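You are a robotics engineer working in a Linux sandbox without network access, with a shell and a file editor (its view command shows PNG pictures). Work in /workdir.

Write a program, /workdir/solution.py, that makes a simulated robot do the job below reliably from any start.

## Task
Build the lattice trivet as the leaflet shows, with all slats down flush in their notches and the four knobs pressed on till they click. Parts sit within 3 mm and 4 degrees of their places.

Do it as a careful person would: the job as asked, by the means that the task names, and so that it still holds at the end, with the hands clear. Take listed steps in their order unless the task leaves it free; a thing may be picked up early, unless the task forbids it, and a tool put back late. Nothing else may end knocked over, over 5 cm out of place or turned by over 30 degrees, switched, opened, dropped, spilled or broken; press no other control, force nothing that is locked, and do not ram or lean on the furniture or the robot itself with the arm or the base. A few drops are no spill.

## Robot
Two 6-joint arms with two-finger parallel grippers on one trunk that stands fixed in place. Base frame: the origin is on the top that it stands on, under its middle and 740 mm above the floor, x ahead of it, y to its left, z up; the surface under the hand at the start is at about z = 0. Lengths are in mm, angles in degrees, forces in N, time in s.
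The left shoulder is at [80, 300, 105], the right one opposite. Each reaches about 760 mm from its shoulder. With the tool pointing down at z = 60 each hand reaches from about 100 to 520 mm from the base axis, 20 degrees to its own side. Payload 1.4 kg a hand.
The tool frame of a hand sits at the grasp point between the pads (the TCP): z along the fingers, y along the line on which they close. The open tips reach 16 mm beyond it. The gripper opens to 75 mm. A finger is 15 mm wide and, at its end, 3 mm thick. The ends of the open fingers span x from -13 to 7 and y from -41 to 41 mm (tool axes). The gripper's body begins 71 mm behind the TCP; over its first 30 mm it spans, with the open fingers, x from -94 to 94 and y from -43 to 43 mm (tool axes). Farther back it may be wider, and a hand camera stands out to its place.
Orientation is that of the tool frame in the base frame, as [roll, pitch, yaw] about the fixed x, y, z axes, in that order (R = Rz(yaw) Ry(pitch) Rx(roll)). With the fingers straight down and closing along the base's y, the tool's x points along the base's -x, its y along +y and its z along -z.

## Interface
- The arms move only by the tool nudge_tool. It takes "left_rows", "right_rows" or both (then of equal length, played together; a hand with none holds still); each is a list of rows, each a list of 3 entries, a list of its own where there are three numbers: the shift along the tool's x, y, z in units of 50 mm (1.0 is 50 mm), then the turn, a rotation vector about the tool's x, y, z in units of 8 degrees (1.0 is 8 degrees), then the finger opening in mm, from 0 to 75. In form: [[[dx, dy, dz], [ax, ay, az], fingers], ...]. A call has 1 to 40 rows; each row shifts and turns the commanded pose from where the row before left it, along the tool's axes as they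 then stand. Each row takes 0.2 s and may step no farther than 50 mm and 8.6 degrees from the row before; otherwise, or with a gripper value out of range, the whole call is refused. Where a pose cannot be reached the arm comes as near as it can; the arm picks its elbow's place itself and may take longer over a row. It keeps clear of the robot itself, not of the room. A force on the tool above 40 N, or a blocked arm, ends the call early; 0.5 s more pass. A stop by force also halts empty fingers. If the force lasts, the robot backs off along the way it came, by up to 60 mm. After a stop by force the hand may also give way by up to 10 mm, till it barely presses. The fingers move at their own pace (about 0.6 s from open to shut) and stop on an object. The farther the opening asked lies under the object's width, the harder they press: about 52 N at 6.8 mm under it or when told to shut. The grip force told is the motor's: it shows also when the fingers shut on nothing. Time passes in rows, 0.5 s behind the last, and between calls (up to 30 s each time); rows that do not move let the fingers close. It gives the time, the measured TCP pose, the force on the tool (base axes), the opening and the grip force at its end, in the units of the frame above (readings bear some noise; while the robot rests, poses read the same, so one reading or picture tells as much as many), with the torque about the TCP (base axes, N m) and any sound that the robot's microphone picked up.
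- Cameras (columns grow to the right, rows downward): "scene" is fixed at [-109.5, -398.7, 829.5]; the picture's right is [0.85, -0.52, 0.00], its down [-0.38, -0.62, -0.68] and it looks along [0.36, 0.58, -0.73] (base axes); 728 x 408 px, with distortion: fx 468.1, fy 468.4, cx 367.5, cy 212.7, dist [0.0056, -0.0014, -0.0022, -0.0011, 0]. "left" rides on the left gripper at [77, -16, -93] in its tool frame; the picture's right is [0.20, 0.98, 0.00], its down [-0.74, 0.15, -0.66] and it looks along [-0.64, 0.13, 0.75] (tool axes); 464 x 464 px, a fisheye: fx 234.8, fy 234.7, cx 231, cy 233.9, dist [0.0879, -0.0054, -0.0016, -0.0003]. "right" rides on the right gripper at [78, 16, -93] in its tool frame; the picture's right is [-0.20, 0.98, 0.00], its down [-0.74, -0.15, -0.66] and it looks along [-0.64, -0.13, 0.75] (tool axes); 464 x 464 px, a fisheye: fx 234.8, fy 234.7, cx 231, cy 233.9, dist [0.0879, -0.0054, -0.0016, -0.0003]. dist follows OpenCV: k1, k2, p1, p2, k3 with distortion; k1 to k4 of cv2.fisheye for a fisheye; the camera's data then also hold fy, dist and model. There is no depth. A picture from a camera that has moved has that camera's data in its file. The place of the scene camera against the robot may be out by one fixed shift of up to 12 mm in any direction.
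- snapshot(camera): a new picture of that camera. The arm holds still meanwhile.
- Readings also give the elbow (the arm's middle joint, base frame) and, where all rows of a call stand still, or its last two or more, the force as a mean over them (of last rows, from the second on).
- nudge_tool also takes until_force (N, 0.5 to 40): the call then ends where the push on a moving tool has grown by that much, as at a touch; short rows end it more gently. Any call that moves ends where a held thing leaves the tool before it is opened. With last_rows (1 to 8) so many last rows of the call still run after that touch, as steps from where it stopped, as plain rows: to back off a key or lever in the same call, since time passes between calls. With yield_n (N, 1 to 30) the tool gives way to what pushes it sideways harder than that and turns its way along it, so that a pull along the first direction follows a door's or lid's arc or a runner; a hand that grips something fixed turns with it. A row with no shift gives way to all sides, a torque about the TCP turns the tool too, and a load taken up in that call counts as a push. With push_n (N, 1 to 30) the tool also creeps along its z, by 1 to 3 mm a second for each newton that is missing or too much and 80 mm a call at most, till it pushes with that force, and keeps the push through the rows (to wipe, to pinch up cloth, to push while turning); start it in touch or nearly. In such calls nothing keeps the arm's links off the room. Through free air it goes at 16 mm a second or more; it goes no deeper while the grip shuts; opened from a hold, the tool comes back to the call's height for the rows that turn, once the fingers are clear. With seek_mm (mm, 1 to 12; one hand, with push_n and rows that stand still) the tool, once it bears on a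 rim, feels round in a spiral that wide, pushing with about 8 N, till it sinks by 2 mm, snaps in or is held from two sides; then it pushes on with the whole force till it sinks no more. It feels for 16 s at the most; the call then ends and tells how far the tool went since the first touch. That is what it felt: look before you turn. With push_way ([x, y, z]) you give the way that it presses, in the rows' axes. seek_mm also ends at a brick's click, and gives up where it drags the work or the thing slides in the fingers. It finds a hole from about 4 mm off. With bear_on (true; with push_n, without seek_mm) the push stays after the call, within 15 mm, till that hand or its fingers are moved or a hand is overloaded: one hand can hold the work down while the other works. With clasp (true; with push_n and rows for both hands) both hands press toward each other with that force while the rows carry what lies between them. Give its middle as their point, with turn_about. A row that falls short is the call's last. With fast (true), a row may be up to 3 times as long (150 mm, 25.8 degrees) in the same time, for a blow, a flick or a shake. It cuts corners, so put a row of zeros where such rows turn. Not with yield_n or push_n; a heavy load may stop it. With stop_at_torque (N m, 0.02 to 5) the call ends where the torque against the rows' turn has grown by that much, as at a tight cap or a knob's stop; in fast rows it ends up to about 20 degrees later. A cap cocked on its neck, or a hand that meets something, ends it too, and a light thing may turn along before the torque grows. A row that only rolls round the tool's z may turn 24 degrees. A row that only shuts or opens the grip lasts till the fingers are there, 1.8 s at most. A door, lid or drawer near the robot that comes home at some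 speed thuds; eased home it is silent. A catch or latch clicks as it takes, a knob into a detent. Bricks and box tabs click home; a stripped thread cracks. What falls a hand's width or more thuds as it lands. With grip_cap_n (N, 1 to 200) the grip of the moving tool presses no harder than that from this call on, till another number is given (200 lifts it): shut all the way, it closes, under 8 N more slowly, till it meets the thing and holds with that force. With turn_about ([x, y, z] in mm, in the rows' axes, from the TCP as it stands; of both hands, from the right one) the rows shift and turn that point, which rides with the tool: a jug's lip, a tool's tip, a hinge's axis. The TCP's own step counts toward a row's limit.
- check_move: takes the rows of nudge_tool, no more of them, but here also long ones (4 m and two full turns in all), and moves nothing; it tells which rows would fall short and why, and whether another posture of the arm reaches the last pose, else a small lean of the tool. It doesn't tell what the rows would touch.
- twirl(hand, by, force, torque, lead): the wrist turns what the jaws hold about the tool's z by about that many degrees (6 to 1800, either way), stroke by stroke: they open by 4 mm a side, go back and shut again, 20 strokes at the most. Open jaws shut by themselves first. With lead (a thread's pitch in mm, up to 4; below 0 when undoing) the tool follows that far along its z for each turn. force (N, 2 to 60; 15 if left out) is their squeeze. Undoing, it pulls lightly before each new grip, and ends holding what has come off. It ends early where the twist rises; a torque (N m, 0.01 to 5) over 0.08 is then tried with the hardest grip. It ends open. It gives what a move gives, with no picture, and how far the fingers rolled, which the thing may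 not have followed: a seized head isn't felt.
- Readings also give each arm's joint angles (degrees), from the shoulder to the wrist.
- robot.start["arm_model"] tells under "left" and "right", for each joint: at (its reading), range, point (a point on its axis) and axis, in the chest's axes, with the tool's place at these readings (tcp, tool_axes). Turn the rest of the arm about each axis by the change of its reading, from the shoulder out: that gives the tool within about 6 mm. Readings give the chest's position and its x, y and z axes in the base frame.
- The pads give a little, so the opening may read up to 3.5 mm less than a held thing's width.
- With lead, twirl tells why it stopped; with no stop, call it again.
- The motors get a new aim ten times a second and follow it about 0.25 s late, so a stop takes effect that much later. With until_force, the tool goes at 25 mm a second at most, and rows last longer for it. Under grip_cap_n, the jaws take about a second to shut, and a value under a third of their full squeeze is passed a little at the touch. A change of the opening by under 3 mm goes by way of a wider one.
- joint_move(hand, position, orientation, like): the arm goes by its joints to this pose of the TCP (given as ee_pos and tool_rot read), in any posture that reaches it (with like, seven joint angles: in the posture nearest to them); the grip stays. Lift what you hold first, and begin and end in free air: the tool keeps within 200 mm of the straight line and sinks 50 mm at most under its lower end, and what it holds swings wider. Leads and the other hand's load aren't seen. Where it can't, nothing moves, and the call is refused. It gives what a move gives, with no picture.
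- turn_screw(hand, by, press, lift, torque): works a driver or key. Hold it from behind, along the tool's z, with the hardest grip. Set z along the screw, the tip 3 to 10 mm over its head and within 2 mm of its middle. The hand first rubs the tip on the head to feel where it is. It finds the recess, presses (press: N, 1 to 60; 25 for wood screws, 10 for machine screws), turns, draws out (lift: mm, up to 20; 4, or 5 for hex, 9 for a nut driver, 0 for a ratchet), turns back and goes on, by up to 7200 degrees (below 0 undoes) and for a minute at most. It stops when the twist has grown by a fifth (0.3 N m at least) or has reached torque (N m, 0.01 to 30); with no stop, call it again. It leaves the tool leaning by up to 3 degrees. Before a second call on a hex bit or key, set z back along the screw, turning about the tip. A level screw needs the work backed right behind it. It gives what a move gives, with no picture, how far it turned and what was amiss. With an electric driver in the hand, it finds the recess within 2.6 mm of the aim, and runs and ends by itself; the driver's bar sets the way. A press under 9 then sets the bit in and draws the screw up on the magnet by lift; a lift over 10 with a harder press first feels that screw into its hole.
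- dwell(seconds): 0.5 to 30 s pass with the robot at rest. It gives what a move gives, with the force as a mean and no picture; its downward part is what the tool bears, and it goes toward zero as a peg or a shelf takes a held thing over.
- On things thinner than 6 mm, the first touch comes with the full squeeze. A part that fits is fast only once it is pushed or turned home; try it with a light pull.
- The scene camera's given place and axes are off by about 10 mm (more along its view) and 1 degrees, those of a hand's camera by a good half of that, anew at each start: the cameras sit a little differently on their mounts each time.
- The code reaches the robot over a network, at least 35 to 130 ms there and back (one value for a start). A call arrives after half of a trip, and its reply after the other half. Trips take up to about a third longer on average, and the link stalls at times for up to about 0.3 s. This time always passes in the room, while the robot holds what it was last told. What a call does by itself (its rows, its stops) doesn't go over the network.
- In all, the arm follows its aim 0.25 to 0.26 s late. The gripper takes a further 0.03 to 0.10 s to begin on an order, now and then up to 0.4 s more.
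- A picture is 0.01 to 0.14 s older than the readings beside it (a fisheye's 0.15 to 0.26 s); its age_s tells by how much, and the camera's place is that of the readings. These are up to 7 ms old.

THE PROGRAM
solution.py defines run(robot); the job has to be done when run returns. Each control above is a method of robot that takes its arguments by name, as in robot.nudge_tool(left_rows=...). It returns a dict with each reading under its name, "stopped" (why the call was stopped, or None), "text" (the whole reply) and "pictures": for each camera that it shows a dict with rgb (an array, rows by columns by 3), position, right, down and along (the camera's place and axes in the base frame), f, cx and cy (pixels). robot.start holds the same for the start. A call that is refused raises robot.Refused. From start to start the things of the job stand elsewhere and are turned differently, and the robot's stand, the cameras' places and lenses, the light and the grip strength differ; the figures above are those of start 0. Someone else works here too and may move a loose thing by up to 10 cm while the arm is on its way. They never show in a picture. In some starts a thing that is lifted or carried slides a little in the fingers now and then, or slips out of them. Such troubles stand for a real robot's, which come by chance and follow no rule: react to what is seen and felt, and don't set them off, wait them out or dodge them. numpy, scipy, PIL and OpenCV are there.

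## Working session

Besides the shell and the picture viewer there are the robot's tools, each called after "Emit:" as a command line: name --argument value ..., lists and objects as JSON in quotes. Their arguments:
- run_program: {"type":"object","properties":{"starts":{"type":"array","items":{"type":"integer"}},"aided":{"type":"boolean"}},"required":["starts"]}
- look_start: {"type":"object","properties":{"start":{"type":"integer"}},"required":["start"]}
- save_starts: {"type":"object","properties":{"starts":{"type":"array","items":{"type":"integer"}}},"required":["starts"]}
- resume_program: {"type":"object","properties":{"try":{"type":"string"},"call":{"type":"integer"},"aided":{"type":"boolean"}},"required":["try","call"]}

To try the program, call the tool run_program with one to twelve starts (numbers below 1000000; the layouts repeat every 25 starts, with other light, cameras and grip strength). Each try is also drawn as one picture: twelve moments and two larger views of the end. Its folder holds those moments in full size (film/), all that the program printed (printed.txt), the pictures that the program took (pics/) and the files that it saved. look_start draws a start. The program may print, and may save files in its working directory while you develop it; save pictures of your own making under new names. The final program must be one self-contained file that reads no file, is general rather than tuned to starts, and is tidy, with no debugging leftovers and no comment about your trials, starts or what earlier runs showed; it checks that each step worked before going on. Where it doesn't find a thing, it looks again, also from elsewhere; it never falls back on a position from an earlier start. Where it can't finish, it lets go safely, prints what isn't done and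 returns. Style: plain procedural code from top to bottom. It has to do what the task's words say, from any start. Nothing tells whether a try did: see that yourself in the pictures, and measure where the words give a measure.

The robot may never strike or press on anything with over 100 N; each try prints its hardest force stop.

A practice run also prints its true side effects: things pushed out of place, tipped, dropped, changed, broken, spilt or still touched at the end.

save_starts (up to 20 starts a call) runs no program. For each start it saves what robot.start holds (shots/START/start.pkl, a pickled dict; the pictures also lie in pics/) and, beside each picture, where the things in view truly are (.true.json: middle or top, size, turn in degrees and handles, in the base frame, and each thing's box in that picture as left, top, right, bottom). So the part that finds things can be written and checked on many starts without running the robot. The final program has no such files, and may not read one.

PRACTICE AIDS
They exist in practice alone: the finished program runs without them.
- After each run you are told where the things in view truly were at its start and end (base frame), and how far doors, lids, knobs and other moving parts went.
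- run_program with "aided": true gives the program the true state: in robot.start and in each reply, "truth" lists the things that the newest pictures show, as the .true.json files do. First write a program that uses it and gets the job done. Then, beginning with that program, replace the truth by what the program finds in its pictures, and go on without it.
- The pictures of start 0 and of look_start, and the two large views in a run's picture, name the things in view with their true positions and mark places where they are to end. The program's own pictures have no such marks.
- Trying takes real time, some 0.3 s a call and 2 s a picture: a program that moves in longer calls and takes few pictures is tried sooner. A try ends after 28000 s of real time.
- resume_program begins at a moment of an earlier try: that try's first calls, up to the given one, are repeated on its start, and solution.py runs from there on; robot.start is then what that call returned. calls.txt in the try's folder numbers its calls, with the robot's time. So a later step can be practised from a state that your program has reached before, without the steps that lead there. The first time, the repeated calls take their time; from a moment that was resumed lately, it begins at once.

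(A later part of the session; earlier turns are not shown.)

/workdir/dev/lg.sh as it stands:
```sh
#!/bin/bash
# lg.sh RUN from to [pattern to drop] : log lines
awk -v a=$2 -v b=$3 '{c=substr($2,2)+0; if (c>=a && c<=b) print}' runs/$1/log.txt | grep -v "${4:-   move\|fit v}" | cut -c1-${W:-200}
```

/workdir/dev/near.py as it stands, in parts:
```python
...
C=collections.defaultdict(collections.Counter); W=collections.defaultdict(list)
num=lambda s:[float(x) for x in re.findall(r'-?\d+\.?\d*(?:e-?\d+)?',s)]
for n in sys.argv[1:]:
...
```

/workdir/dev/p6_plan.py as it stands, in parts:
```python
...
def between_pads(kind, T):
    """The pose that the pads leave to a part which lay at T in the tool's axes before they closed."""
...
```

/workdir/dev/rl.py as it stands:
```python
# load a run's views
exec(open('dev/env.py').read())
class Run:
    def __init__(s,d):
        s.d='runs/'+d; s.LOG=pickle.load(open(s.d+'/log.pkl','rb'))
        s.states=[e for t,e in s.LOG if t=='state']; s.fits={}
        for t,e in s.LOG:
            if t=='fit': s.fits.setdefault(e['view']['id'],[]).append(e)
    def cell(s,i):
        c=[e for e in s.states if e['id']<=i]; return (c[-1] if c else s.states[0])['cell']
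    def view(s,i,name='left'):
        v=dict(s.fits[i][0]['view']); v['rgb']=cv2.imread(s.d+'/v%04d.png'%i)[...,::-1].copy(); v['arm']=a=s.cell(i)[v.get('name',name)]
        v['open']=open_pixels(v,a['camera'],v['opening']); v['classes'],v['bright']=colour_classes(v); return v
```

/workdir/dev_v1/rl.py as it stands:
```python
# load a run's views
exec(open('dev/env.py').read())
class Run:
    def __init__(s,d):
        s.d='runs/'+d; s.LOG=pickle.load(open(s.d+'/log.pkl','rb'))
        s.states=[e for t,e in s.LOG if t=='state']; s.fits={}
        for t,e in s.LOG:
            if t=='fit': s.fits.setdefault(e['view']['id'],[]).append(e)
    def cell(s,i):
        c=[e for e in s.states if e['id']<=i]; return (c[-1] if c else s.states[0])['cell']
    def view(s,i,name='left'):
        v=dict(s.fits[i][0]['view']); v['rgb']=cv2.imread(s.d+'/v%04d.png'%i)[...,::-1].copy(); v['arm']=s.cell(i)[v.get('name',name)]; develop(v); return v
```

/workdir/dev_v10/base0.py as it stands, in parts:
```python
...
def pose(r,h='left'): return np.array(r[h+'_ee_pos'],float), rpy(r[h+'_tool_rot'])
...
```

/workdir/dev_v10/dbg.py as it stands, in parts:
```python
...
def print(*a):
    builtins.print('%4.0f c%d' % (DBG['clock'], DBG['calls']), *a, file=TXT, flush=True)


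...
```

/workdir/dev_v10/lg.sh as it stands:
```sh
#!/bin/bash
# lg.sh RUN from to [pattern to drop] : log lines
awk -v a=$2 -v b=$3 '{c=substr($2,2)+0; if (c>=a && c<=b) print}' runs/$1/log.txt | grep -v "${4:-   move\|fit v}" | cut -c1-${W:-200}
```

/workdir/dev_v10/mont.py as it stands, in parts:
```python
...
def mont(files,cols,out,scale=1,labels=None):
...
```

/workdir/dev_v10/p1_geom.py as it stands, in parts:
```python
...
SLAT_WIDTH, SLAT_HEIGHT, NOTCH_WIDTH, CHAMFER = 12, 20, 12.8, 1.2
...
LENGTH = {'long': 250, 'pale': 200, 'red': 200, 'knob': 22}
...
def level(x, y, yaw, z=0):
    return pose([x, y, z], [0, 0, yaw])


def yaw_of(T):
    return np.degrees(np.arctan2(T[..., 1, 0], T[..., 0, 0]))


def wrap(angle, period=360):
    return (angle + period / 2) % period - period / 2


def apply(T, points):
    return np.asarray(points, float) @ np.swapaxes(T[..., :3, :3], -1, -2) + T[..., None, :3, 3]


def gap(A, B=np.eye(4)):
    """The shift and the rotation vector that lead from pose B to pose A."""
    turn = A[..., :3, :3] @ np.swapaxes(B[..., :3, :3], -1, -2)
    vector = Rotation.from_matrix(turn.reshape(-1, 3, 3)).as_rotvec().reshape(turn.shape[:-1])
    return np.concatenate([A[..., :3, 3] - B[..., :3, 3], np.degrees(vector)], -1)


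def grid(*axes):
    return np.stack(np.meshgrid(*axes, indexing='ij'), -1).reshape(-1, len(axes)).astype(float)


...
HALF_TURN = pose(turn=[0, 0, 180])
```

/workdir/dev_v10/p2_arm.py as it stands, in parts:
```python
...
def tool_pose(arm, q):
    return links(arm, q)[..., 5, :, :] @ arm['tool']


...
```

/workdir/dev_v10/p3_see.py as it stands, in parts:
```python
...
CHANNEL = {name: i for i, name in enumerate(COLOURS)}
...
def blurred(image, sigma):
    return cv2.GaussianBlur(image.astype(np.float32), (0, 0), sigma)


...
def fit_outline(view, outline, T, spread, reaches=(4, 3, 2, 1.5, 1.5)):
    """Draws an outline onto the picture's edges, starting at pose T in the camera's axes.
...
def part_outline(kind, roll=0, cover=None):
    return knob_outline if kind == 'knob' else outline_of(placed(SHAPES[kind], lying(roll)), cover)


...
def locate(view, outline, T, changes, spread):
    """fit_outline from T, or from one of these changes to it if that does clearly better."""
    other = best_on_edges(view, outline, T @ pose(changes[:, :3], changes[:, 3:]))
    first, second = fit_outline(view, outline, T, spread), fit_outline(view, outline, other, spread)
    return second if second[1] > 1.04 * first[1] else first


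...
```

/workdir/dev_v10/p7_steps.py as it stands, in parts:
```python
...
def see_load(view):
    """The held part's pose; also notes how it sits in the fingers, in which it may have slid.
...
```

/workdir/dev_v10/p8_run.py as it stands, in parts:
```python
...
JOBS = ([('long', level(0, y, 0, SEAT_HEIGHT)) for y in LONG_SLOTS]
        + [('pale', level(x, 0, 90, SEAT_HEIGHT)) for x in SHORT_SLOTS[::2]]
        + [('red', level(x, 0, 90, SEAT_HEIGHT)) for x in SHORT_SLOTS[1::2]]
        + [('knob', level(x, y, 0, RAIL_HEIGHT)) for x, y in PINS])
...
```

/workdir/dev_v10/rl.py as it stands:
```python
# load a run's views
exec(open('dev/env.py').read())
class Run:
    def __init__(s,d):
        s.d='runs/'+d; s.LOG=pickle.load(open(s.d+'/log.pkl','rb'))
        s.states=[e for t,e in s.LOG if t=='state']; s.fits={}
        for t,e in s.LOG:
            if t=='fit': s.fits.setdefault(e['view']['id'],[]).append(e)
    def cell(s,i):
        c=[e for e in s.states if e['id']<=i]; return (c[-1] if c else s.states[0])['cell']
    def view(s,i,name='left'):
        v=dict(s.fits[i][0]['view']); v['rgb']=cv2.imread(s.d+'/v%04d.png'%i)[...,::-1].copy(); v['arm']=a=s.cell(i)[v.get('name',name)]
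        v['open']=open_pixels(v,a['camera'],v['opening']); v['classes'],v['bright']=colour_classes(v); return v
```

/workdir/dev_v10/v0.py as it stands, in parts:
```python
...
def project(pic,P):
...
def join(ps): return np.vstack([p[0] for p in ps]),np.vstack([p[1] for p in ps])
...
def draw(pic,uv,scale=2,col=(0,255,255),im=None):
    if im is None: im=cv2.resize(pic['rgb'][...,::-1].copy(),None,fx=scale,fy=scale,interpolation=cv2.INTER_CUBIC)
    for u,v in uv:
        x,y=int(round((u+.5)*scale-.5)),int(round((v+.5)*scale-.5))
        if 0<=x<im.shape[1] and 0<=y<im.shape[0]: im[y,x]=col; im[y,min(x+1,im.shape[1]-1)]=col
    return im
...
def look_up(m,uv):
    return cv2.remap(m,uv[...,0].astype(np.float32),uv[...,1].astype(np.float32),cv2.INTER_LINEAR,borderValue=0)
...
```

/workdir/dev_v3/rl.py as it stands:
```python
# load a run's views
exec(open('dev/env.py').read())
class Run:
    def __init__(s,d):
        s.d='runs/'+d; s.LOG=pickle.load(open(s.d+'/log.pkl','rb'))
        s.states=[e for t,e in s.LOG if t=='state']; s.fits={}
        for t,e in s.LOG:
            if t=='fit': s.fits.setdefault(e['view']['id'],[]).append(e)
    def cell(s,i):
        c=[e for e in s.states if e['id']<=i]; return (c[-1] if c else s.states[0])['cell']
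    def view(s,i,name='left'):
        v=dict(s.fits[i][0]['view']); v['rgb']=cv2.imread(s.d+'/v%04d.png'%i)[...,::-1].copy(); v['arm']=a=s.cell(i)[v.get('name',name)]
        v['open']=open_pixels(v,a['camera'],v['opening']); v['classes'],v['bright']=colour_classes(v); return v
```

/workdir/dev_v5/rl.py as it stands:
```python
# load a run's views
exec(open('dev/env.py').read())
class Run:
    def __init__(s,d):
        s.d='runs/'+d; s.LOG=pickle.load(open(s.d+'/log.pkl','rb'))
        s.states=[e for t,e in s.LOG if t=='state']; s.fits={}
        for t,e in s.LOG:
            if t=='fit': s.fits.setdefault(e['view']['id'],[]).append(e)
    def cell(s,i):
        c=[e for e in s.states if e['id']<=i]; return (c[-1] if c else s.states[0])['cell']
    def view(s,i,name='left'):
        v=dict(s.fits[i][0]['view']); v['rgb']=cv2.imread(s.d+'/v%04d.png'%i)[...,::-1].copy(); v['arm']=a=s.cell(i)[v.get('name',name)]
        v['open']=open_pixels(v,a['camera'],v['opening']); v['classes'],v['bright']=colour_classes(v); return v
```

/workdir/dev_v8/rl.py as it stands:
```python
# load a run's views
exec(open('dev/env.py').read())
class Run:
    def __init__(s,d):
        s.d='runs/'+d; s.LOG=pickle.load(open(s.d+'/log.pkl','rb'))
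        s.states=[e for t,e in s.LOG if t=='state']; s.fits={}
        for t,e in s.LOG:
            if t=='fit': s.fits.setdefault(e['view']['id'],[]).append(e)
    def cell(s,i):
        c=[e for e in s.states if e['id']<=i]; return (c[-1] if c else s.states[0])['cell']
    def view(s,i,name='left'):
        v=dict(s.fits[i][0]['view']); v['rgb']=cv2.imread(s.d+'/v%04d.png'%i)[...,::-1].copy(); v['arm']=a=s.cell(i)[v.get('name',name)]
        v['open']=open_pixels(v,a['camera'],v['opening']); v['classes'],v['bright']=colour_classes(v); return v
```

View /workdir/dev/a.png

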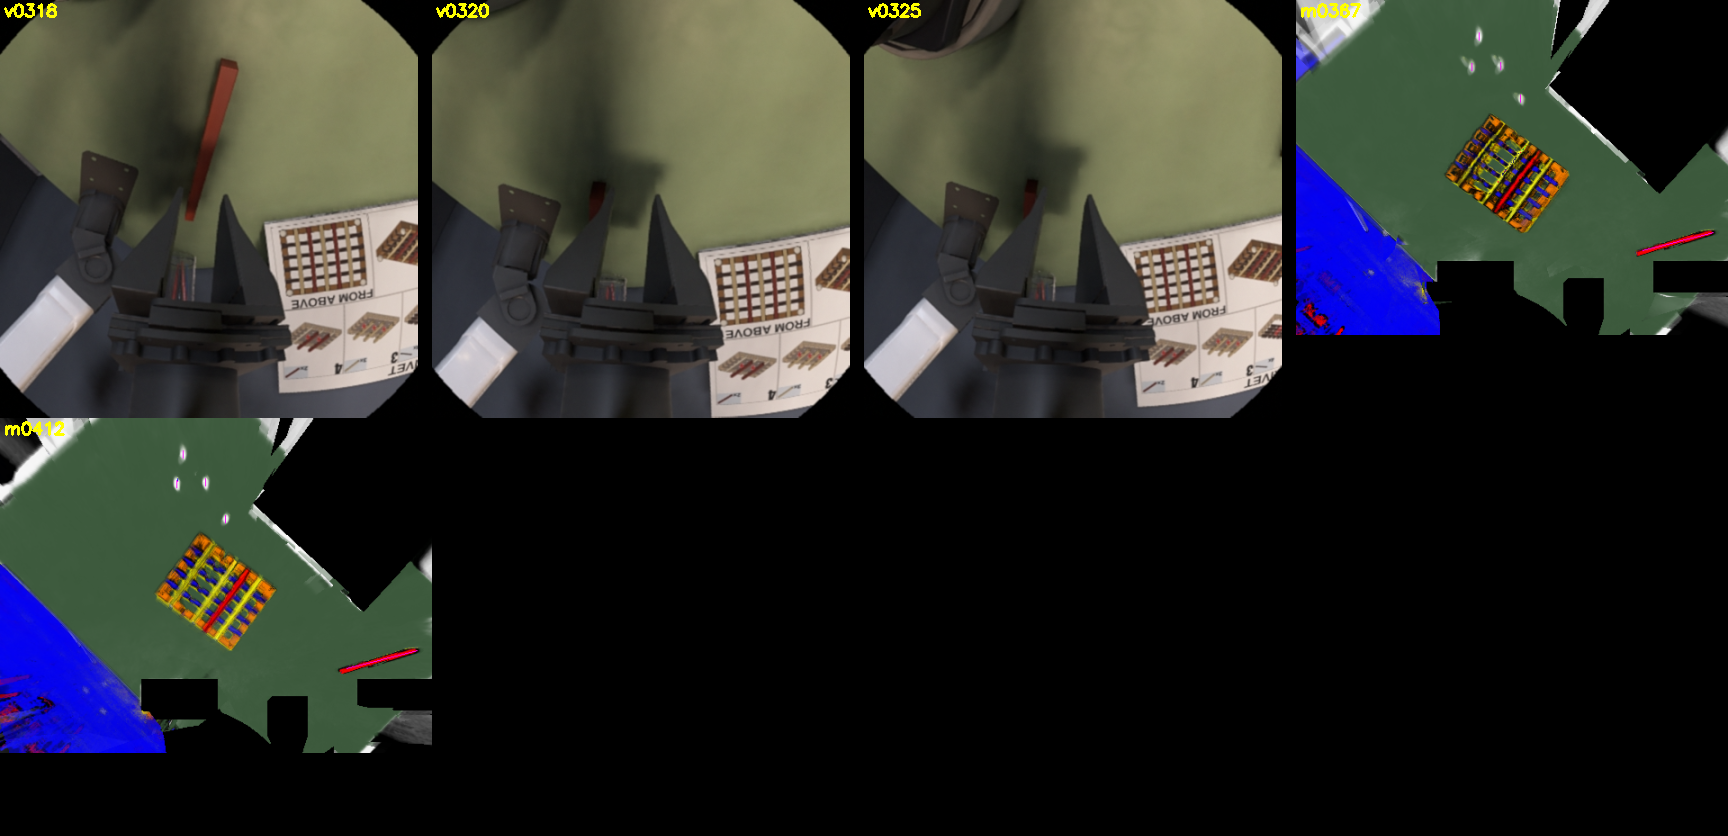

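```bash
cd /workdir; export OMP_NUM_THREADS=1 OPENBLAS_NUM_THREADS=1; W=135 dev/lg.sh 037_start713 428 505 'fit v\|LOAD\|colour\|check:\|KNOWN' | sed 's/ frame ([^)]*)//; s/ k(.*//' | tr -s ' ' | awk '!(/ move / && ($1>664 && $1<718))' | cut -c1-120 | head -40; grep "c46[89].*check" runs/037_start713/log.txt | cut -c1-100|head -1;  python3 - <<'E'
exec(open('dev/rl.py').read())
r=Run('037_start713'); cell=r.cell(430)
print('leaflet',cell['leaflet'][:2,3],yaw_of(cell['leaflet']),cell['right']['point'][0])
for t,e in r.LOG:
    if t=='move' and 428<e['id']<440:
        arm=cell[e['arm']]; T=tool_pose(arm,e['path']); print(e['id'],e['arm'],T[0,:3,3],T[-1,:3,3],e['path'][-1])
E
```

```text
 641 c428 travel TROUBLE there is no free way
 641 c428 red part: there is no free way
 641 c428 PLAN red right (158,-262,-75) x80/l20 cost 61 False cpu 0.1
 652 c430 move 16 z376 miss [-1.15 -0.22 -0.83 0.07 0.1 0.03] F [0.3, 0.6, 1.9] w 27.9
 658 c432 KEYS {'stopped in row 26 (right hand)': 'the force on the tool passed its limit at 45 N (the readings are from
 658 c432 STOP stopped in row 26 (right hand): the force on the tool passed its limit at 45 N (the readings are from aft
 659 c433 follow TROUBLE the move was cut short: stopped in row 26 (right hand): the force on the tool passed its limit 
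 659 c433 travel TROUBLE the move was cut short: stopped in row 26 (right hand): the force on the tool passed its limit 
 659 c433 red part: the move was cut short: stopped in row 26 (right hand): the force on the tool passed its limit at 45
 659 c433 PLAN red right (158,-262,-75) x80/l20 cost 71 False cpu 0.1
 661 c435 KEYS {'stopped in row 7 (right hand)': 'the force on the tool passed its limit at 45 N (the readings are from 
 661 c435 STOP stopped in row 7 (right hand): the force on the tool passed its limit at 45 N (the readings are from afte
 662 c436 follow TROUBLE the move was cut short: stopped in row 7 (right hand): the force on the tool passed its limit a
 662 c436 travel TROUBLE the move was cut short: stopped in row 7 (right hand): the force on the tool passed its limit a
 662 c436 red part: the move was cut short: stopped in row 7 (right hand): the force on the tool passed its limit at 45 
 708 c465 parts r(152,-250,108)0.97
 708 c465 PLAN red right (152,-250,108) x40/l20 cost 65 False cpu 0.1
 718 c467 move 17 z376 miss [-3.03 0.18 2.46 0.05 -0.35 -0.09] F [-0.7, 2.3, 2.7] w 74.5
 718 c483 travel TROUBLE there is no free way
 718 c483 red part: there is no free way
 718 c483 PLAN red right (152,-250,108) x80/l-4 cost 69 False cpu 0.1
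 725 c485 move 22 z89 miss [ 0.71 1.12 -1.09 -0.3 0.25 0.07] F [-0.9, 0.2, 0.2] w 28.7
 725 c486 parts r(150,-232,105)0.92
 725 c486 SEEN red (0, '(153,-238,107)', np.float64(0.8)) [0]
 725 c486 PLAN red right (153,-238,107) x80/l4 cost 28 False cpu 0.1
 728 c487 move 6 z48 miss [-0.11 0.15 -0.76 -0.24 0.15 -0.1 ] F [-0.3, -0.2, -0.7] w 28.7
 728 c488 SEEN red (0, '(153,-239,108)', np.float64(1.6)) [0]
 731 c489 move 7 z23 miss [-0.91 -1.58 1.53 -0.3 0.31 -0.11] F [0.0, 0.2, 2.7] w 28.8
 732 c490 fingers right 11.4
 732 c490 TAKEN red 11.4 [-1.41 1.66 1.57 -7.95 -0.18 -0.57]
 735 c491 move 8 z90 miss [ 0.73 0.37 -0.41 0.01 0.1 0. ] F [0.8, -0.5, -0.7] w 11.4
 735 c492 HANGS [76.43 -0.31 22.06 0.01 4.15 -0.3 ]
 740 c494 move 11 z90 miss [-0.67 1.75 0.22 0.45 0.32 -0.08] F [-0.4, -0.1, 0.2] w 11.4
 740 c495 parts
 743 c497 move 6 z90 miss [-1.02 1.3 0.07 0.42 0.39 -0.07] F [-0.9, -1.6, 0.3] w 11.3
 743 c498 parts
 748 c499 move 11 z32 miss [-1.18 1.63 0.51 0.3 0.19 0.06] F [-0.5, -1.3, 0.0] w 11.3
 750 c500 move 5 z17 miss [-0.51 0.86 4.35 0.3 0.18 -0.14] F [-0.4, -1.2, 2.1] w 11.3
 752 c501 fingers right 28.1
 754 c502 move 8 z88 miss [-0.24 -0.78 -3.53 -0.62 0.33 0.04] F [0.8, 3.3, 0.7] w 28.1
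 718 c468    check:  the arm would meet the robot's body; short by 8.0 mm and 0.0 degrees; no clear 
leaflet [436. -58.] -42.5 [  76.   -296.43   64.2 ]
430 left [177.8   82.87 156.4 ] [250.53 299.9  375.57] [  0. -30.  75.  80.  90.   0.]
438 right [ 209.64 -342.6   138.84] [ 266.5  -296.43  375.54] [  0. -30.  75.  80.  90.   0.]
```

```bash
cd /workdir; export OMP_NUM_THREADS=1 OPENBLAS_NUM_THREADS=1; cat > dev/t70.py <<'E'
# collects held-slat pictures with the truth
exec(open('dev/rl.py').read())
import re
num=lambda s:np.array([float(x) for x in re.findall(r'-?\d+\.?\d*(?:e-?\d+)?',s)])
out=[];placed_=[]
for d in sorted(glob.glob('runs/03[23467]_start*')):
    r=Run(d[5:]); tr={e['id']:e['things'] for t,e in r.LOG if t=='truth'}
    for l in open(d+'/log.txt'):
        w=l.split()
        if len(w)<3 or w[2] not in('MISS','PLACED'): continue
        i=int(w[1][1:])
        if i not in tr: continue
        fr=[t for t in tr[i] if 'frame' in t['name']]
        if not fr: continue
        cell=r.cell(i)
        if w[2]=='MISS':
            load=cell['left']['load']
            if load['kind']=='knob': continue
            kind=load['kind']; miss=num(l[l.index('['):l.index(']')])
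        else:
            kind=w[3]; miss=num(l[l.index('['):l.index(']')]) if '[' in l else None
        place=JOBS[len(cell['built'])][1]
        if JOBS[len(cell['built'])][0]!=kind: continue
        f=fr[0]; yaw=f['yaw'] if 'yaw' in f else f['turn']
        yaw=yaw_of(cell['frame'])+wrap(yaw-yaw_of(cell['frame']),180)
        P=level(*f['centre'][:2],yaw)@place
        c=min((apply(inv(P),[t['centre']])[0]-[0,0,10] for t in tr[i] if ('long' if kind=='long' else 'short') in t['name']),key=lambda c:norm(c[:2]*[.3,1]),default=None)
        if c is None or abs(c[1])>12: continue
        (out if w[2]=='MISS' else placed_).append(dict(run=d[5:],id=i,kind=kind,miss=miss,true=c,place=place))
pickle.dump((out,placed_),open('/tmp/held.pkl','wb')); print(len(out),len(placed_)); print(tr[i][0])
E
python3 dev/t70.py 2>&1 | tail -3 | cut -c1-400; tail -32 dev/dbg.py | cut -c1-200 | grep -n "PLACED\|LOAD\|HANGS"
```

```text
3120 51
{'name': 'trivet frame', 'centre': [372.0, 172.0, 18.0], 'size': [250.0, 200.0, 36.0], 'yaw': -136.0, 'tilt': 0, 'foot_top_z': [0.0, 36.0]}
9:traced('see_placed', lambda r, cell, view, kind, place: (print('PLACED', kind, r and r[1]), _state(r, cell)))
11:traced('right_load', lambda r, arm: print('  HANGS', gap(inv(arm['load']['pose']), DOWN)))
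16:traced('see_load', lambda r, view: print('   LOAD', gap(inv(view['arm']['load']['pose']), DOWN)))
```

```bash
cd /workdir; export OMP_NUM_THREADS=1 OPENBLAS_NUM_THREADS=1; python3 - <<'E'
import re
s=open('dev/t70.py').read()
s=s.replace("cell=r.cell(i)\n","cell=[e for e in r.states if e['id']==i][0]['cell']\n")
s=s.replace("        (out if","        if w[2]=='MISS' and (cell['left']['pose']@load['pose'])[:3,0]@P[:3,0]<0: c=c*[-1,-1,1]; place=place@HALF_TURN\n        (out if")
open('dev/t70.py','w').write(s)
E
python3 dev/t70.py | head -1; python3 - <<'E'
import pickle,numpy as np
np.set_printoptions(precision=2,suppress=True)
o,p=pickle.load(open('/tmp/held.pkl','rb'))
for kind in('long','pale','red'):
    s=[e for e in o if e['kind']==kind and 19<e['miss'][2]<35]
    err=np.array([e['miss'][:3]-e['true'] for e in s])
    print(kind,len(s),'mean',err.mean(0),'sd',err.std(0),'n>2',(abs(err[:,0])>2).sum(),'n>3',(abs(err[:,0])>3).sum())
    print('   ',' '.join('%s:%d(%.1f)'%(s[k]['run'].replace('_start','_'),s[k]['id'],err[k,0]) for k in np.argsort(-abs(err[:,0]))[:14]))
    s=[e for e in p if e['kind']==kind and e['miss'] is not None]
    err=np.array([e['miss'][:3]-e['true'] for e in s]); print('  placed',len(s),err.mean(0),err.std(0),abs(err).max(0))
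E
```

```text
3120 584
long 754 mean [ 0.27 -0.05 -0.56] sd [0.75 0.6  0.8 ] n>2 16 n>3 0
    034_522:147(3.0) 033_402:172(2.7) 033_402:176(2.6) 033_402:170(2.6) 034_522:145(2.4) 036_624:132(2.4) 036_624:136(2.4) 036_624:126(2.4) 036_624:134(2.2) 036_624:138(2.2) 032_423:48(2.2) 033_402:178(2.1) 032_316:193(-2.1) 034_522:141(2.1)
  placed 274 [-0.12  0.08 -0.04] [0.51 0.42 0.2 ] [1.72 1.23 0.76]
pale 391 mean [-0.19 -0.2   0.7 ] sd [0.56 0.48 1.02] n>2 0 n>3 0
    034_522:278(-1.6) 036_607:165(-1.5) 037_711:178(-1.4) 033_456:183(-1.4) 034_511:182(-1.3) 033_451:203(1.3) 034_522:268(-1.3) 034_511:178(-1.3) 037_720:174(-1.2) 036_605:156(-1.2) 032_401:246(-1.2) 036_603:181(-1.2) 034_522:338(-1.2) 036_601:211(-1.2)
  placed 179 [-0.15  0.04  0.15] [0.61 0.42 0.23] [1.75 1.06 0.63]
red 338 mean [-0.09 -0.02 -1.35] sd [1.67 0.5  1.43] n>2 13 n>3 11
    037_711:332(-15.3) 037_711:330(-12.7) 037_711:328(-11.1) 037_711:326(-8.6) 037_711:324(-8.5) 037_723:293(-6.3) 037_723:295(-6.1) 036_607:287(-4.5) 037_711:289(-4.5) 037_711:287(-3.9) 037_711:317(-3.4) 037_711:315(-3.0) 037_711:283(-2.6) 037_711:285(-1.6)
  placed 129 [ 0.   -0.05 -0.26] [0.7  0.4  0.37] [2.69 1.17 2.27]
```

```bash
cd /workdir; export OMP_NUM_THREADS=1 OPENBLAS_NUM_THREADS=1; python3 - <<'E'
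exec(open('dev/rl.py').read())
ims=[];lab=[]
for run,i in [('037_start711',315),('037_start711',332),('037_start723',293),('036_start607',287)]:
    r=Run(run); v=r.view(i); load=v['arm']['load']
    T=inv(v['arm']['camera'])@load['pose']; pts=part_outline('red')(inv(T)[:3,3])[0]; uv=project(v,apply(T,pts))
    w=dict(v,rgb=255*(v['rgb']/255)**.55); im=draw(w,uv[look_up(v['open'],uv)>.99],3)
    u0=int(uv[np.argmin(uv[:,1]),0]); v0=int(uv[:,1].min())
    ims.append(im[3*(v0-30):3*(v0+150),3*(u0-65):3*(u0+55)]); lab.append('%s:%d'%(run[-3:],i))
    print(v['rgb'][v0+50,u0-36:u0+16:4].tolist())
mont(ims,4,'dev/a.png',1,lab)
E
```

```text
[[57, 50, 35], [61, 54, 39], [57, 51, 36], [56, 51, 36], [53, 48, 33], [49, 44, 31], [50, 43, 30], [78, 54, 36], [58, 26, 20], [61, 29, 21], [70, 35, 27], [80, 40, 32], [88, 45, 35]]
[[109, 98, 74], [101, 91, 69], [95, 86, 65], [88, 78, 58], [77, 69, 51], [65, 59, 42], [58, 51, 36], [72, 46, 29], [102, 50, 38], [103, 52, 40], [110, 57, 46], [120, 63, 51], [125, 66, 52]]
[[67, 62, 46], [72, 66, 50], [75, 71, 53], [79, 73, 57], [75, 69, 53], [54, 50, 35], [50, 43, 28], [105, 49, 32], [182, 98, 78], [182, 98, 79], [183, 99, 80], [184, 99, 79], [186, 98, 77]]
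[[71, 67, 49], [71, 68, 50], [74, 70, 52], [80, 76, 56], [81, 76, 56], [71, 68, 49], [62, 59, 41], [99, 53, 33], [200, 109, 86], [194, 106, 85], [191, 107, 86], [187, 106, 84], [184, 103, 82]]
```

View /workdir/dev/a.png

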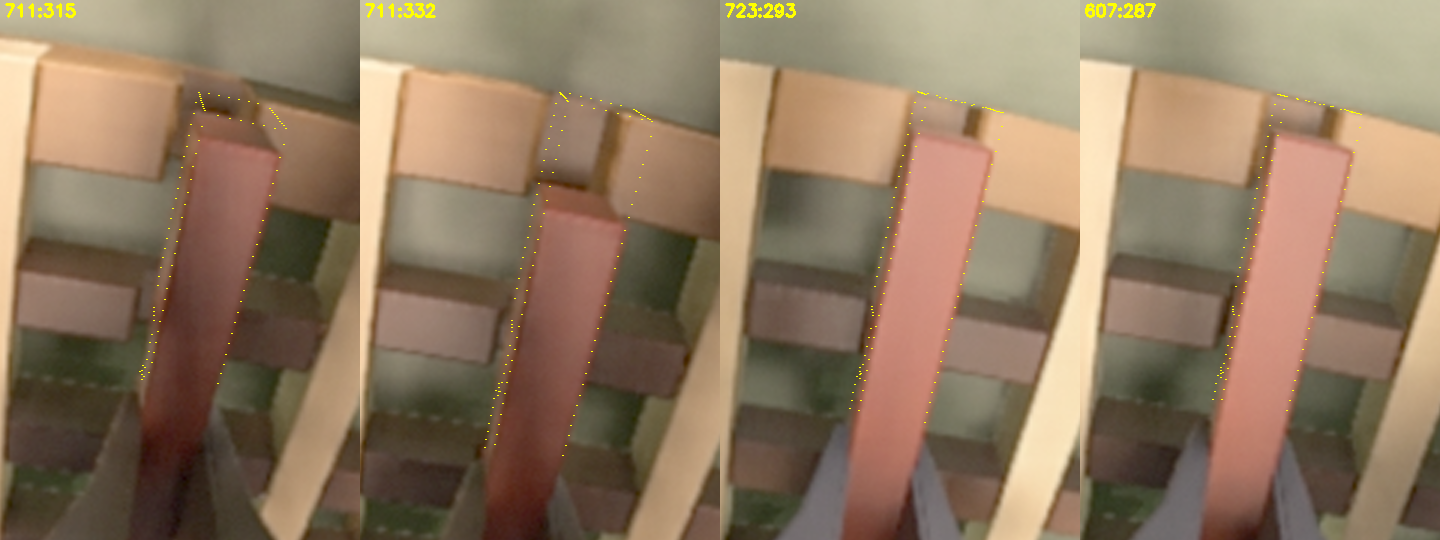

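```bash
cd /workdir; export OMP_NUM_THREADS=1 OPENBLAS_NUM_THREADS=1; cat > dev/t71.py <<'E'
# held-slat fits against the truth: python3 dev/t71.py kind variants
exec(open('dev/rl.py').read())
o,p=pickle.load(open('/tmp/held.pkl','rb'))
kind=sys.argv[1]; step=int(sys.argv[2]); names=sys.argv[3:]
S=[2, .7, 2, .4, 1.5, .6]
def slides_of(P):
    pad = pose(apply(inv(P), [[0, 0, 9]])[0])
    slides = grid(np.arange(-10.5, 11, 1.5), [0], np.arange(-13.5, 7, 1.5), [0], np.arange(-22, 23, 2), [0])
    return gap(pad @ pose(slides[:, :3], slides[:, 3:]) @ inv(pad))
def old(v,T,P): return locate(v,part_outline(kind),T,slides_of(P),S)[0]
def tinted(v,k): return dict(v,rgb=np.dstack([v['rgb'],k*v['classes'][...,CHANNEL[kind]]]))
def ch60(v,T,P): return locate(tinted(v,60),part_outline(kind),T,slides_of(P),S)[0]
def colour_end(view,T):
    half,eye=LENGTH[kind]/2,inv(T)[:3,3]
    x,shifts=np.arange(-half-30,half+30,.5),np.arange(-16,16.1,.5)
    pixels=project(view,apply(T,grid(x,[-2,0,2],[SLAT_HEIGHT]))).reshape(-1,3,2)
    own=look_up(2*view['classes'][...,CHANNEL[kind]]-view['open'],pixels).mean(1)
    corners=grid([-half,half],[0,SLAT_HEIGHT])
    ends=eye[0]+(shifts[:,None]+corners[:,0]-eye[0])*(eye[2]-SLAT_HEIGHT)/(eye[2]-corners[:,1])
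    covered=(x>ends.min(1,keepdims=True))&(x<ends.max(1,keepdims=True))
    return shifts[np.argmax(covered@(own*(x*eye[0]>0))-.05*abs(shifts))]
def cend(v,T,P):
    T=old(v,T,P); return T@pose([colour_end(v,T),0,0])
def cend2(v,T,P):
    T=old(v,T,P); s=colour_end(v,T)
    return fit_outline(v,part_outline(kind),T@pose([s,0,0]),S,(2,2,1.5,1.5))[0] if abs(s)>1.2 else T
def cur(v,T,P):
    v['arm']=dict(v['arm'],load=dict(v['arm']['load'],pose=P)); return inv(v['pose'])@see_load(v)
if __name__=='__main__':
  s=[e for e in o if e['kind']==kind and 19<e['miss'][2]<35]
  s=[e for k,e in enumerate(s) if k%step==0 or abs(e['miss'][0]-e['true'][0])>2.5]
  res={n:[] for n in names}; r=None
  for e in s:
    if r is None or r.d!='runs/'+e['run']: r=Run(e['run'])
    v=r.view(e['id']); cam=v['arm']['camera']
    now=[x for x in r.states if x['id']==e['id']][0]['cell']['left']['load']['pose']
    P=r.cell(e['id']-1)['left']['load']['pose']
    target=inv(cam)@now@inv(pose(e['miss'][:3],e['miss'][3:]))
    for n in names:
        m=gap(inv(target)@globals()[n](v,inv(cam)@between_pads(kind,P),P)); res[n].append(m-np.r_[e['true'],e['miss'][3:]])
  for n in names:
    err=np.array(res[n]); print(kind,n,len(err),'mean',err.mean(0),'sd',err.std(0),'n>2',(abs(err[:,0])>2).sum())
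    print('    ',' '.join('%s:%d(%.1f)'%(s[k]['run'][-3:],s[k]['id'],err[k,0]) for k in np.argsort(-abs(err[:,0]))[:8]))
E
(python3 dev/t71.py red 2 old ch60 cend cend2 > /tmp/a1 2>&1 &  python3 dev/t71.py pale 3 old ch60 cend cend2 >/tmp/a2 2>&1; wait); cat /tmp/a1 /tmp/a2
```

```text
red old 177 mean [-0.32 -0.06 -1.37  0.   -0.    0.  ] sd [2.22 0.49 1.46 0.   0.   0.  ] n>2 13
     711:332(-15.3) 711:330(-12.7) 711:328(-11.1) 711:326(-8.6) 711:324(-8.5) 723:293(-6.3) 723:295(-6.1) 607:287(-4.5)
red ch60 177 mean [-0.23 -0.09 -1.58 -0.01  0.59 -0.01] sd [2.02 0.5  2.9  0.03 2.24 0.15] n>2 8
     711:332(-14.7) 711:330(-13.2) 711:328(-10.4) 711:324(-8.7) 609:354(-7.0) 607:287(-4.5) 711:326(-2.5) 711:317(-2.3)
red cend 177 mean [ 2.43 -0.06 -1.37  0.   -0.    0.  ] sd [4.07 0.49 1.47 0.   0.   0.  ] n>2 43
     609:408(16.7) 609:380(16.7) 609:358(16.3) 457:260(16.1) 609:386(16.0) 420:239(15.5) 711:281(15.2) 609:354(15.2)
red cend2 177 mean [ 1.93 -0.03 -1.38 -0.01 -0.09  0.01] sd [4.07 0.49 1.46 0.04 0.26 0.06] n>2 39
     609:380(15.9) 609:408(15.7) 420:239(15.7) 609:386(15.6) 609:358(15.5) 457:260(15.0) 603:258(15.0) 711:285(14.5)
pale old 131 mean [-0.15 -0.22  0.75 -0.   -0.    0.  ] sd [0.53 0.47 1.11 0.   0.   0.  ] n>2 0
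     720:174(-1.2) 603:181(-1.2) 522:338(-1.2) 601:211(-1.2) 607:223(1.2) 610:253(1.1) 320:244(-1.1) 420:162(-1.1)
pale ch60 131 mean [-0.26 -0.19  0.93 -0.   -0.06  0.03] sd [0.7  0.49 1.05 0.05 0.39 0.06] n>2 4
     449:206(-4.4) 522:365(-2.1) 522:270(-2.1) 512:189(-2.0) 522:338(-1.3) 607:223(1.3) 720:174(-1.3) 601:211(-1.2)
pale cend 131 mean [ 0.44 -0.22  0.75 -0.   -0.    0.  ] sd [3.66 0.47 1.11 0.   0.   0.  ] n>2 81
     456:209(14.6) 517:221(10.6) 517:215(10.2) 319:248(8.2) 319:242(8.0) 715:256(7.3) 711:228(-7.2) 324:246(-6.0)
pale cend2 131 mean [ 0.44 -0.21  0.75 -0.01 -0.05 -0.01] sd [3.68 0.47 1.08 0.05 0.3  0.07] n>2 79
     456:209(14.7) 517:215(10.8) 517:221(10.7) 319:242(9.2) 319:248(8.3) 715:256(7.2) 711:228(-7.2) 508:210(6.2)
```

```bash
cd /workdir; export OMP_NUM_THREADS=1 OPENBLAS_NUM_THREADS=1; python3 - <<'E'
s=open('dev/t71.py').read()
s=s.replace("def cur(","""def profile(view,T):
    way=np.sign(inv(T)[0,3]); shifts=np.arange(-22,0,.25)*way
    pixels=project(view,apply(T,grid(way*LENGTH[kind]/2+shifts,[-2,0,2],[SLAT_HEIGHT]))).reshape(-1,3,2)
    colours=np.log(look_up(blurred(view['rgb'],.6),pixels).mean(1)+8)
    return shifts[2:-2],norm(colours[4:]-colours[:-4],axis=1)*look_up(view['open'],pixels[4:]).min(1)
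def first_edge(v,T,P):
    T=old(v,T,P); shifts,steps=profile(v,T)
    STEPS.append((steps[:-4].max(),e['run'][-3:],e['id'],e['miss'][0]-e['true'][0]))
    k=np.flatnonzero((steps[:-1]>.1)&(steps[:-1]>=steps[1:]))
    return fit_outline(v,part_outline(kind),T@pose([shifts[k[0]],0,0]),S,(2,2,1.5,1.5))[0] if len(k) else T
STEPS=[]
def cur(""")
s+="  print(' '.join('%.2f@%s:%d(%.1f)'%x for x in sorted(STEPS)[::-1][:22]))\n"
open('dev/t71.py','w').write(s)
E
(python3 dev/t71.py red 1 first_edge > /tmp/a1 2>&1 &  (python3 dev/t71.py pale 3 first_edge; python3 dev/t71.py long 5 old first_edge) >/tmp/a2 2>&1; wait); cat /tmp/a1 /tmp/a2
```

```text
red first_edge 338 mean [ 0.63 -0.01 -1.35 -0.01 -0.    0.  ] sd [2.56 0.5  1.42 0.04 0.11 0.03] n>2 8
     512:289(22.0) 512:287(21.1) 512:285(18.8) 600:308(17.1) 517:244(16.6) 517:246(15.4) 603:256(11.3) 711:287(2.7)
0.77@711:328(-11.1) 0.75@711:324(-8.5) 0.75@711:326(-8.6) 0.74@711:330(-12.7) 0.74@711:332(-15.3) 0.73@711:317(-3.4) 0.69@711:315(-3.0) 0.66@607:287(-4.5) 0.60@711:289(-4.5) 0.60@723:295(-6.1) 0.58@711:287(-3.9) 0.56@711:285(-1.6) 0.53@711:283(-2.6) 0.40@723:293(-6.3) 0.37@711:281(-0.8) 0.23@453:292(-0.6) 0.22@512:285(-0.6) 0.21@512:287(0.3) 0.21@600:308(0.4) 0.19@512:289(0.6) 0.17@463:307(-1.0) 0.17@511:282(0.4)
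pale first_edge 131 mean [ 0.07 -0.22  0.75 -0.01 -0.    0.  ] sd [1.63 0.47 1.12 0.04 0.07 0.02] n>2 2
     711:228(16.2) 603:181(7.2) 720:174(-1.2) 601:211(-1.2) 607:223(1.2) 610:253(1.1) 320:244(-1.1) 420:162(-1.1)
0.27@711:228(0.3) 0.27@512:189(-0.8) 0.15@522:270(-0.9) 0.13@603:181(-1.2) 0.12@522:276(-0.5) 0.11@522:338(-1.2) 0.10@453:158(0.0) 0.09@517:167(0.0) 0.08@514:254(-0.6) 0.07@715:256(0.8) 0.07@457:161(0.5) 0.07@517:215(0.2) 0.07@600:210(0.1) 0.06@517:221(0.1) 0.06@510:173(-0.8) 0.06@508:210(-0.7) 0.06@713:253(-0.5) 0.05@413:209(0.2) 0.05@724:232(-0.1) 0.05@515:232(-0.0) 0.05@601:211(-1.2) 0.05@510:167(-0.6)
long old 154 mean [ 0.32 -0.08 -0.57 -0.    0.   -0.  ] sd [0.76 0.63 0.8  0.   0.   0.  ] n>2 5
     522:147(3.0) 402:172(2.7) 402:176(2.6) 402:170(2.6) 624:134(2.2) 523:50(1.9) 316:53(1.6) 451:102(1.6)
long first_edge 154 mean [ 0.96 -0.06 -0.68 -0.05 -0.1  -0.03] sd [3.05 0.63 0.77 0.11 0.25 0.07] n>2 9
     456:133(20.3) 521:48(19.0) 455:110(18.9) 606:106(18.0) 522:147(3.0) 402:172(2.7) 402:176(2.6) 402:170(2.6)
0.11@521:48(0.3) 0.11@456:133(-0.3) 0.10@455:110(0.7) 0.10@606:106(-0.2) 0.09@600:50(-0.4) 0.09@324:166(0.9) 0.09@324:63(1.1) 0.09@721:52(0.5) 0.09@324:48(0.7) 0.09@610:139(-0.5) 0.08@509:133(0.1) 0.08@324:143(-0.3) 0.08@609:113(-0.3) 0.08@605:102(0.5) 0.07@607:132(-0.1) 0.07@319:73(-0.1) 0.07@455:77(0.7) 0.07@324:50(0.3) 0.07@423:133(-0.7) 0.07@508:71(0.7) 0.06@711:78(-0.7) 0.06@713:48(-0.2)
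```

```bash
cd /workdir; export OMP_NUM_THREADS=1 OPENBLAS_NUM_THREADS=1; python3 - <<'E'
s=open('dev/t71.py').read()
s=s.replace("def cur(","""def sharp(v,T,P):
    T=old(v,T,P); view=v
    way=np.sign(inv(T)[0,3]); shifts=np.arange(-20,0,.5)*way
    pixels=project(view,apply(T,grid(way*LENGTH[kind]/2+shifts,[-2,0,2],[SLAT_HEIGHT]))).reshape(-1,3,2)
    colours=np.log(look_up(blurred(view['rgb'],.6),pixels).mean(1)+8)
    steps=norm(colours[2:]-colours[:-2],axis=1)
    sudden=(steps[3:]-steps[:-3])*look_up(view['open'],pixels).min()
    STEPS.append((sudden.max(),e['run'][-3:],e['id'],e['miss'][0]-e['true'][0]))
    k=np.argmax(sudden)
    return fit_outline(v,part_outline(kind),T@pose([shifts[k+4],0,0]),S,(2,2,1.5,1.5))[0] if sudden[k]>.25 else T
def cur(""")
open('dev/t71.py','w').write(s)
E
(python3 dev/t71.py red 1 sharp > /tmp/a1 2>&1 &  (python3 dev/t71.py pale 1 sharp; python3 dev/t71.py long 3 sharp) >/tmp/a2 2>&1; wait); cat /tmp/a1 /tmp/a2 | cut -c1-420
```

```text
red sharp 338 mean [ 0.23 -0.01 -1.35 -0.    0.    0.01] sd [0.59 0.5  1.42 0.01 0.1  0.03] n>2 2
     711:287(-3.8) 607:287(2.0) 723:325(1.6) 720:247(-1.5) 511:280(1.4) 715:332(1.3) 607:311(1.3) 624:327(1.3)
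0.72@711:328(-11.1) 0.70@711:330(-12.7) 0.69@711:324(-8.5) 0.69@711:332(-15.3) 0.68@711:317(-3.4) 0.67@711:326(-8.6) 0.65@711:315(-3.0) 0.49@711:281(-0.8) 0.48@711:287(-3.9) 0.46@711:289(-4.5) 0.43@609:354(-0.3) 0.42@711:283(-2.6) 0.42@711:285(-1.6) 0.41@607:287(-4.5) 0.36@463:313(0.1) 0.35@723:295(-6.1) 0.34@463:315(0.0) 0.33@453:292(-0.6) 0.32@511:280(0.2) 0.32@720:249(-0.7) 0.31@720:253(-1.4) 0.31@463:311(-0.2)
pale sharp 391 mean [-0.17 -0.21  0.7  -0.   -0.   -0.  ] sd [0.56 0.48 1.02 0.02 0.01 0.  ] n>2 0
     522:278(-1.6) 607:165(-1.5) 711:178(-1.4) 456:183(-1.4) 511:182(-1.3) 451:203(1.3) 522:268(-1.3) 511:178(-1.3)
0.38@510:169(-0.5) 0.37@510:171(-0.8) 0.36@512:185(-1.1) 0.35@510:173(-0.8) 0.33@512:187(-0.9) 0.32@522:340(-1.1) 0.31@510:167(-0.6) 0.30@510:165(-0.9) 0.29@512:189(-0.8) 0.23@510:241(0.1) 0.22@512:162(-0.8) 0.18@523:262(0.6) 0.18@523:287(0.2) 0.18@523:285(-0.2) 0.17@602:211(-0.1) 0.17@523:312(-0.8) 0.17@413:209(0.2) 0.17@517:217(0.5) 0.17@523:310(-0.5) 0.17@517:219(-0.0) 0.16@522:268(-1.3) 0.16@523:314(-0.5)
long sharp 254 mean [ 0.48 -0.03 -0.71 -0.06 -0.11 -0.03] sd [0.79 0.65 0.74 0.12 0.24 0.07] n>2 8
     522:147(3.0) 402:172(2.7) 402:176(2.6) 402:170(2.6) 624:136(2.4) 423:48(2.2) 522:141(2.1) 609:50(2.0)
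1.40@452:102(0.7) 1.18@713:90(0.4) 1.08@463:119(0.4) 1.05@601:180(0.5) 0.96@452:75(0.5) 0.95@720:102(-0.3) 0.93@720:147(-0.1) 0.92@713:187(0.3) 0.92@420:135(0.1) 0.89@463:56(0.5) 0.89@722:141(0.1) 0.89@463:50(0.4) 0.88@604:50(-0.7) 0.87@601:57(0.5) 0.84@604:159(-1.1) 0.84@704:79(-0.3) 0.81@452:46(-0.6) 0.80@713:61(-0.3) 0.80@463:168(0.4) 0.78@601:50(0.8) 0.77@720:73(-1.2) 0.77@463:174(0.5)
```

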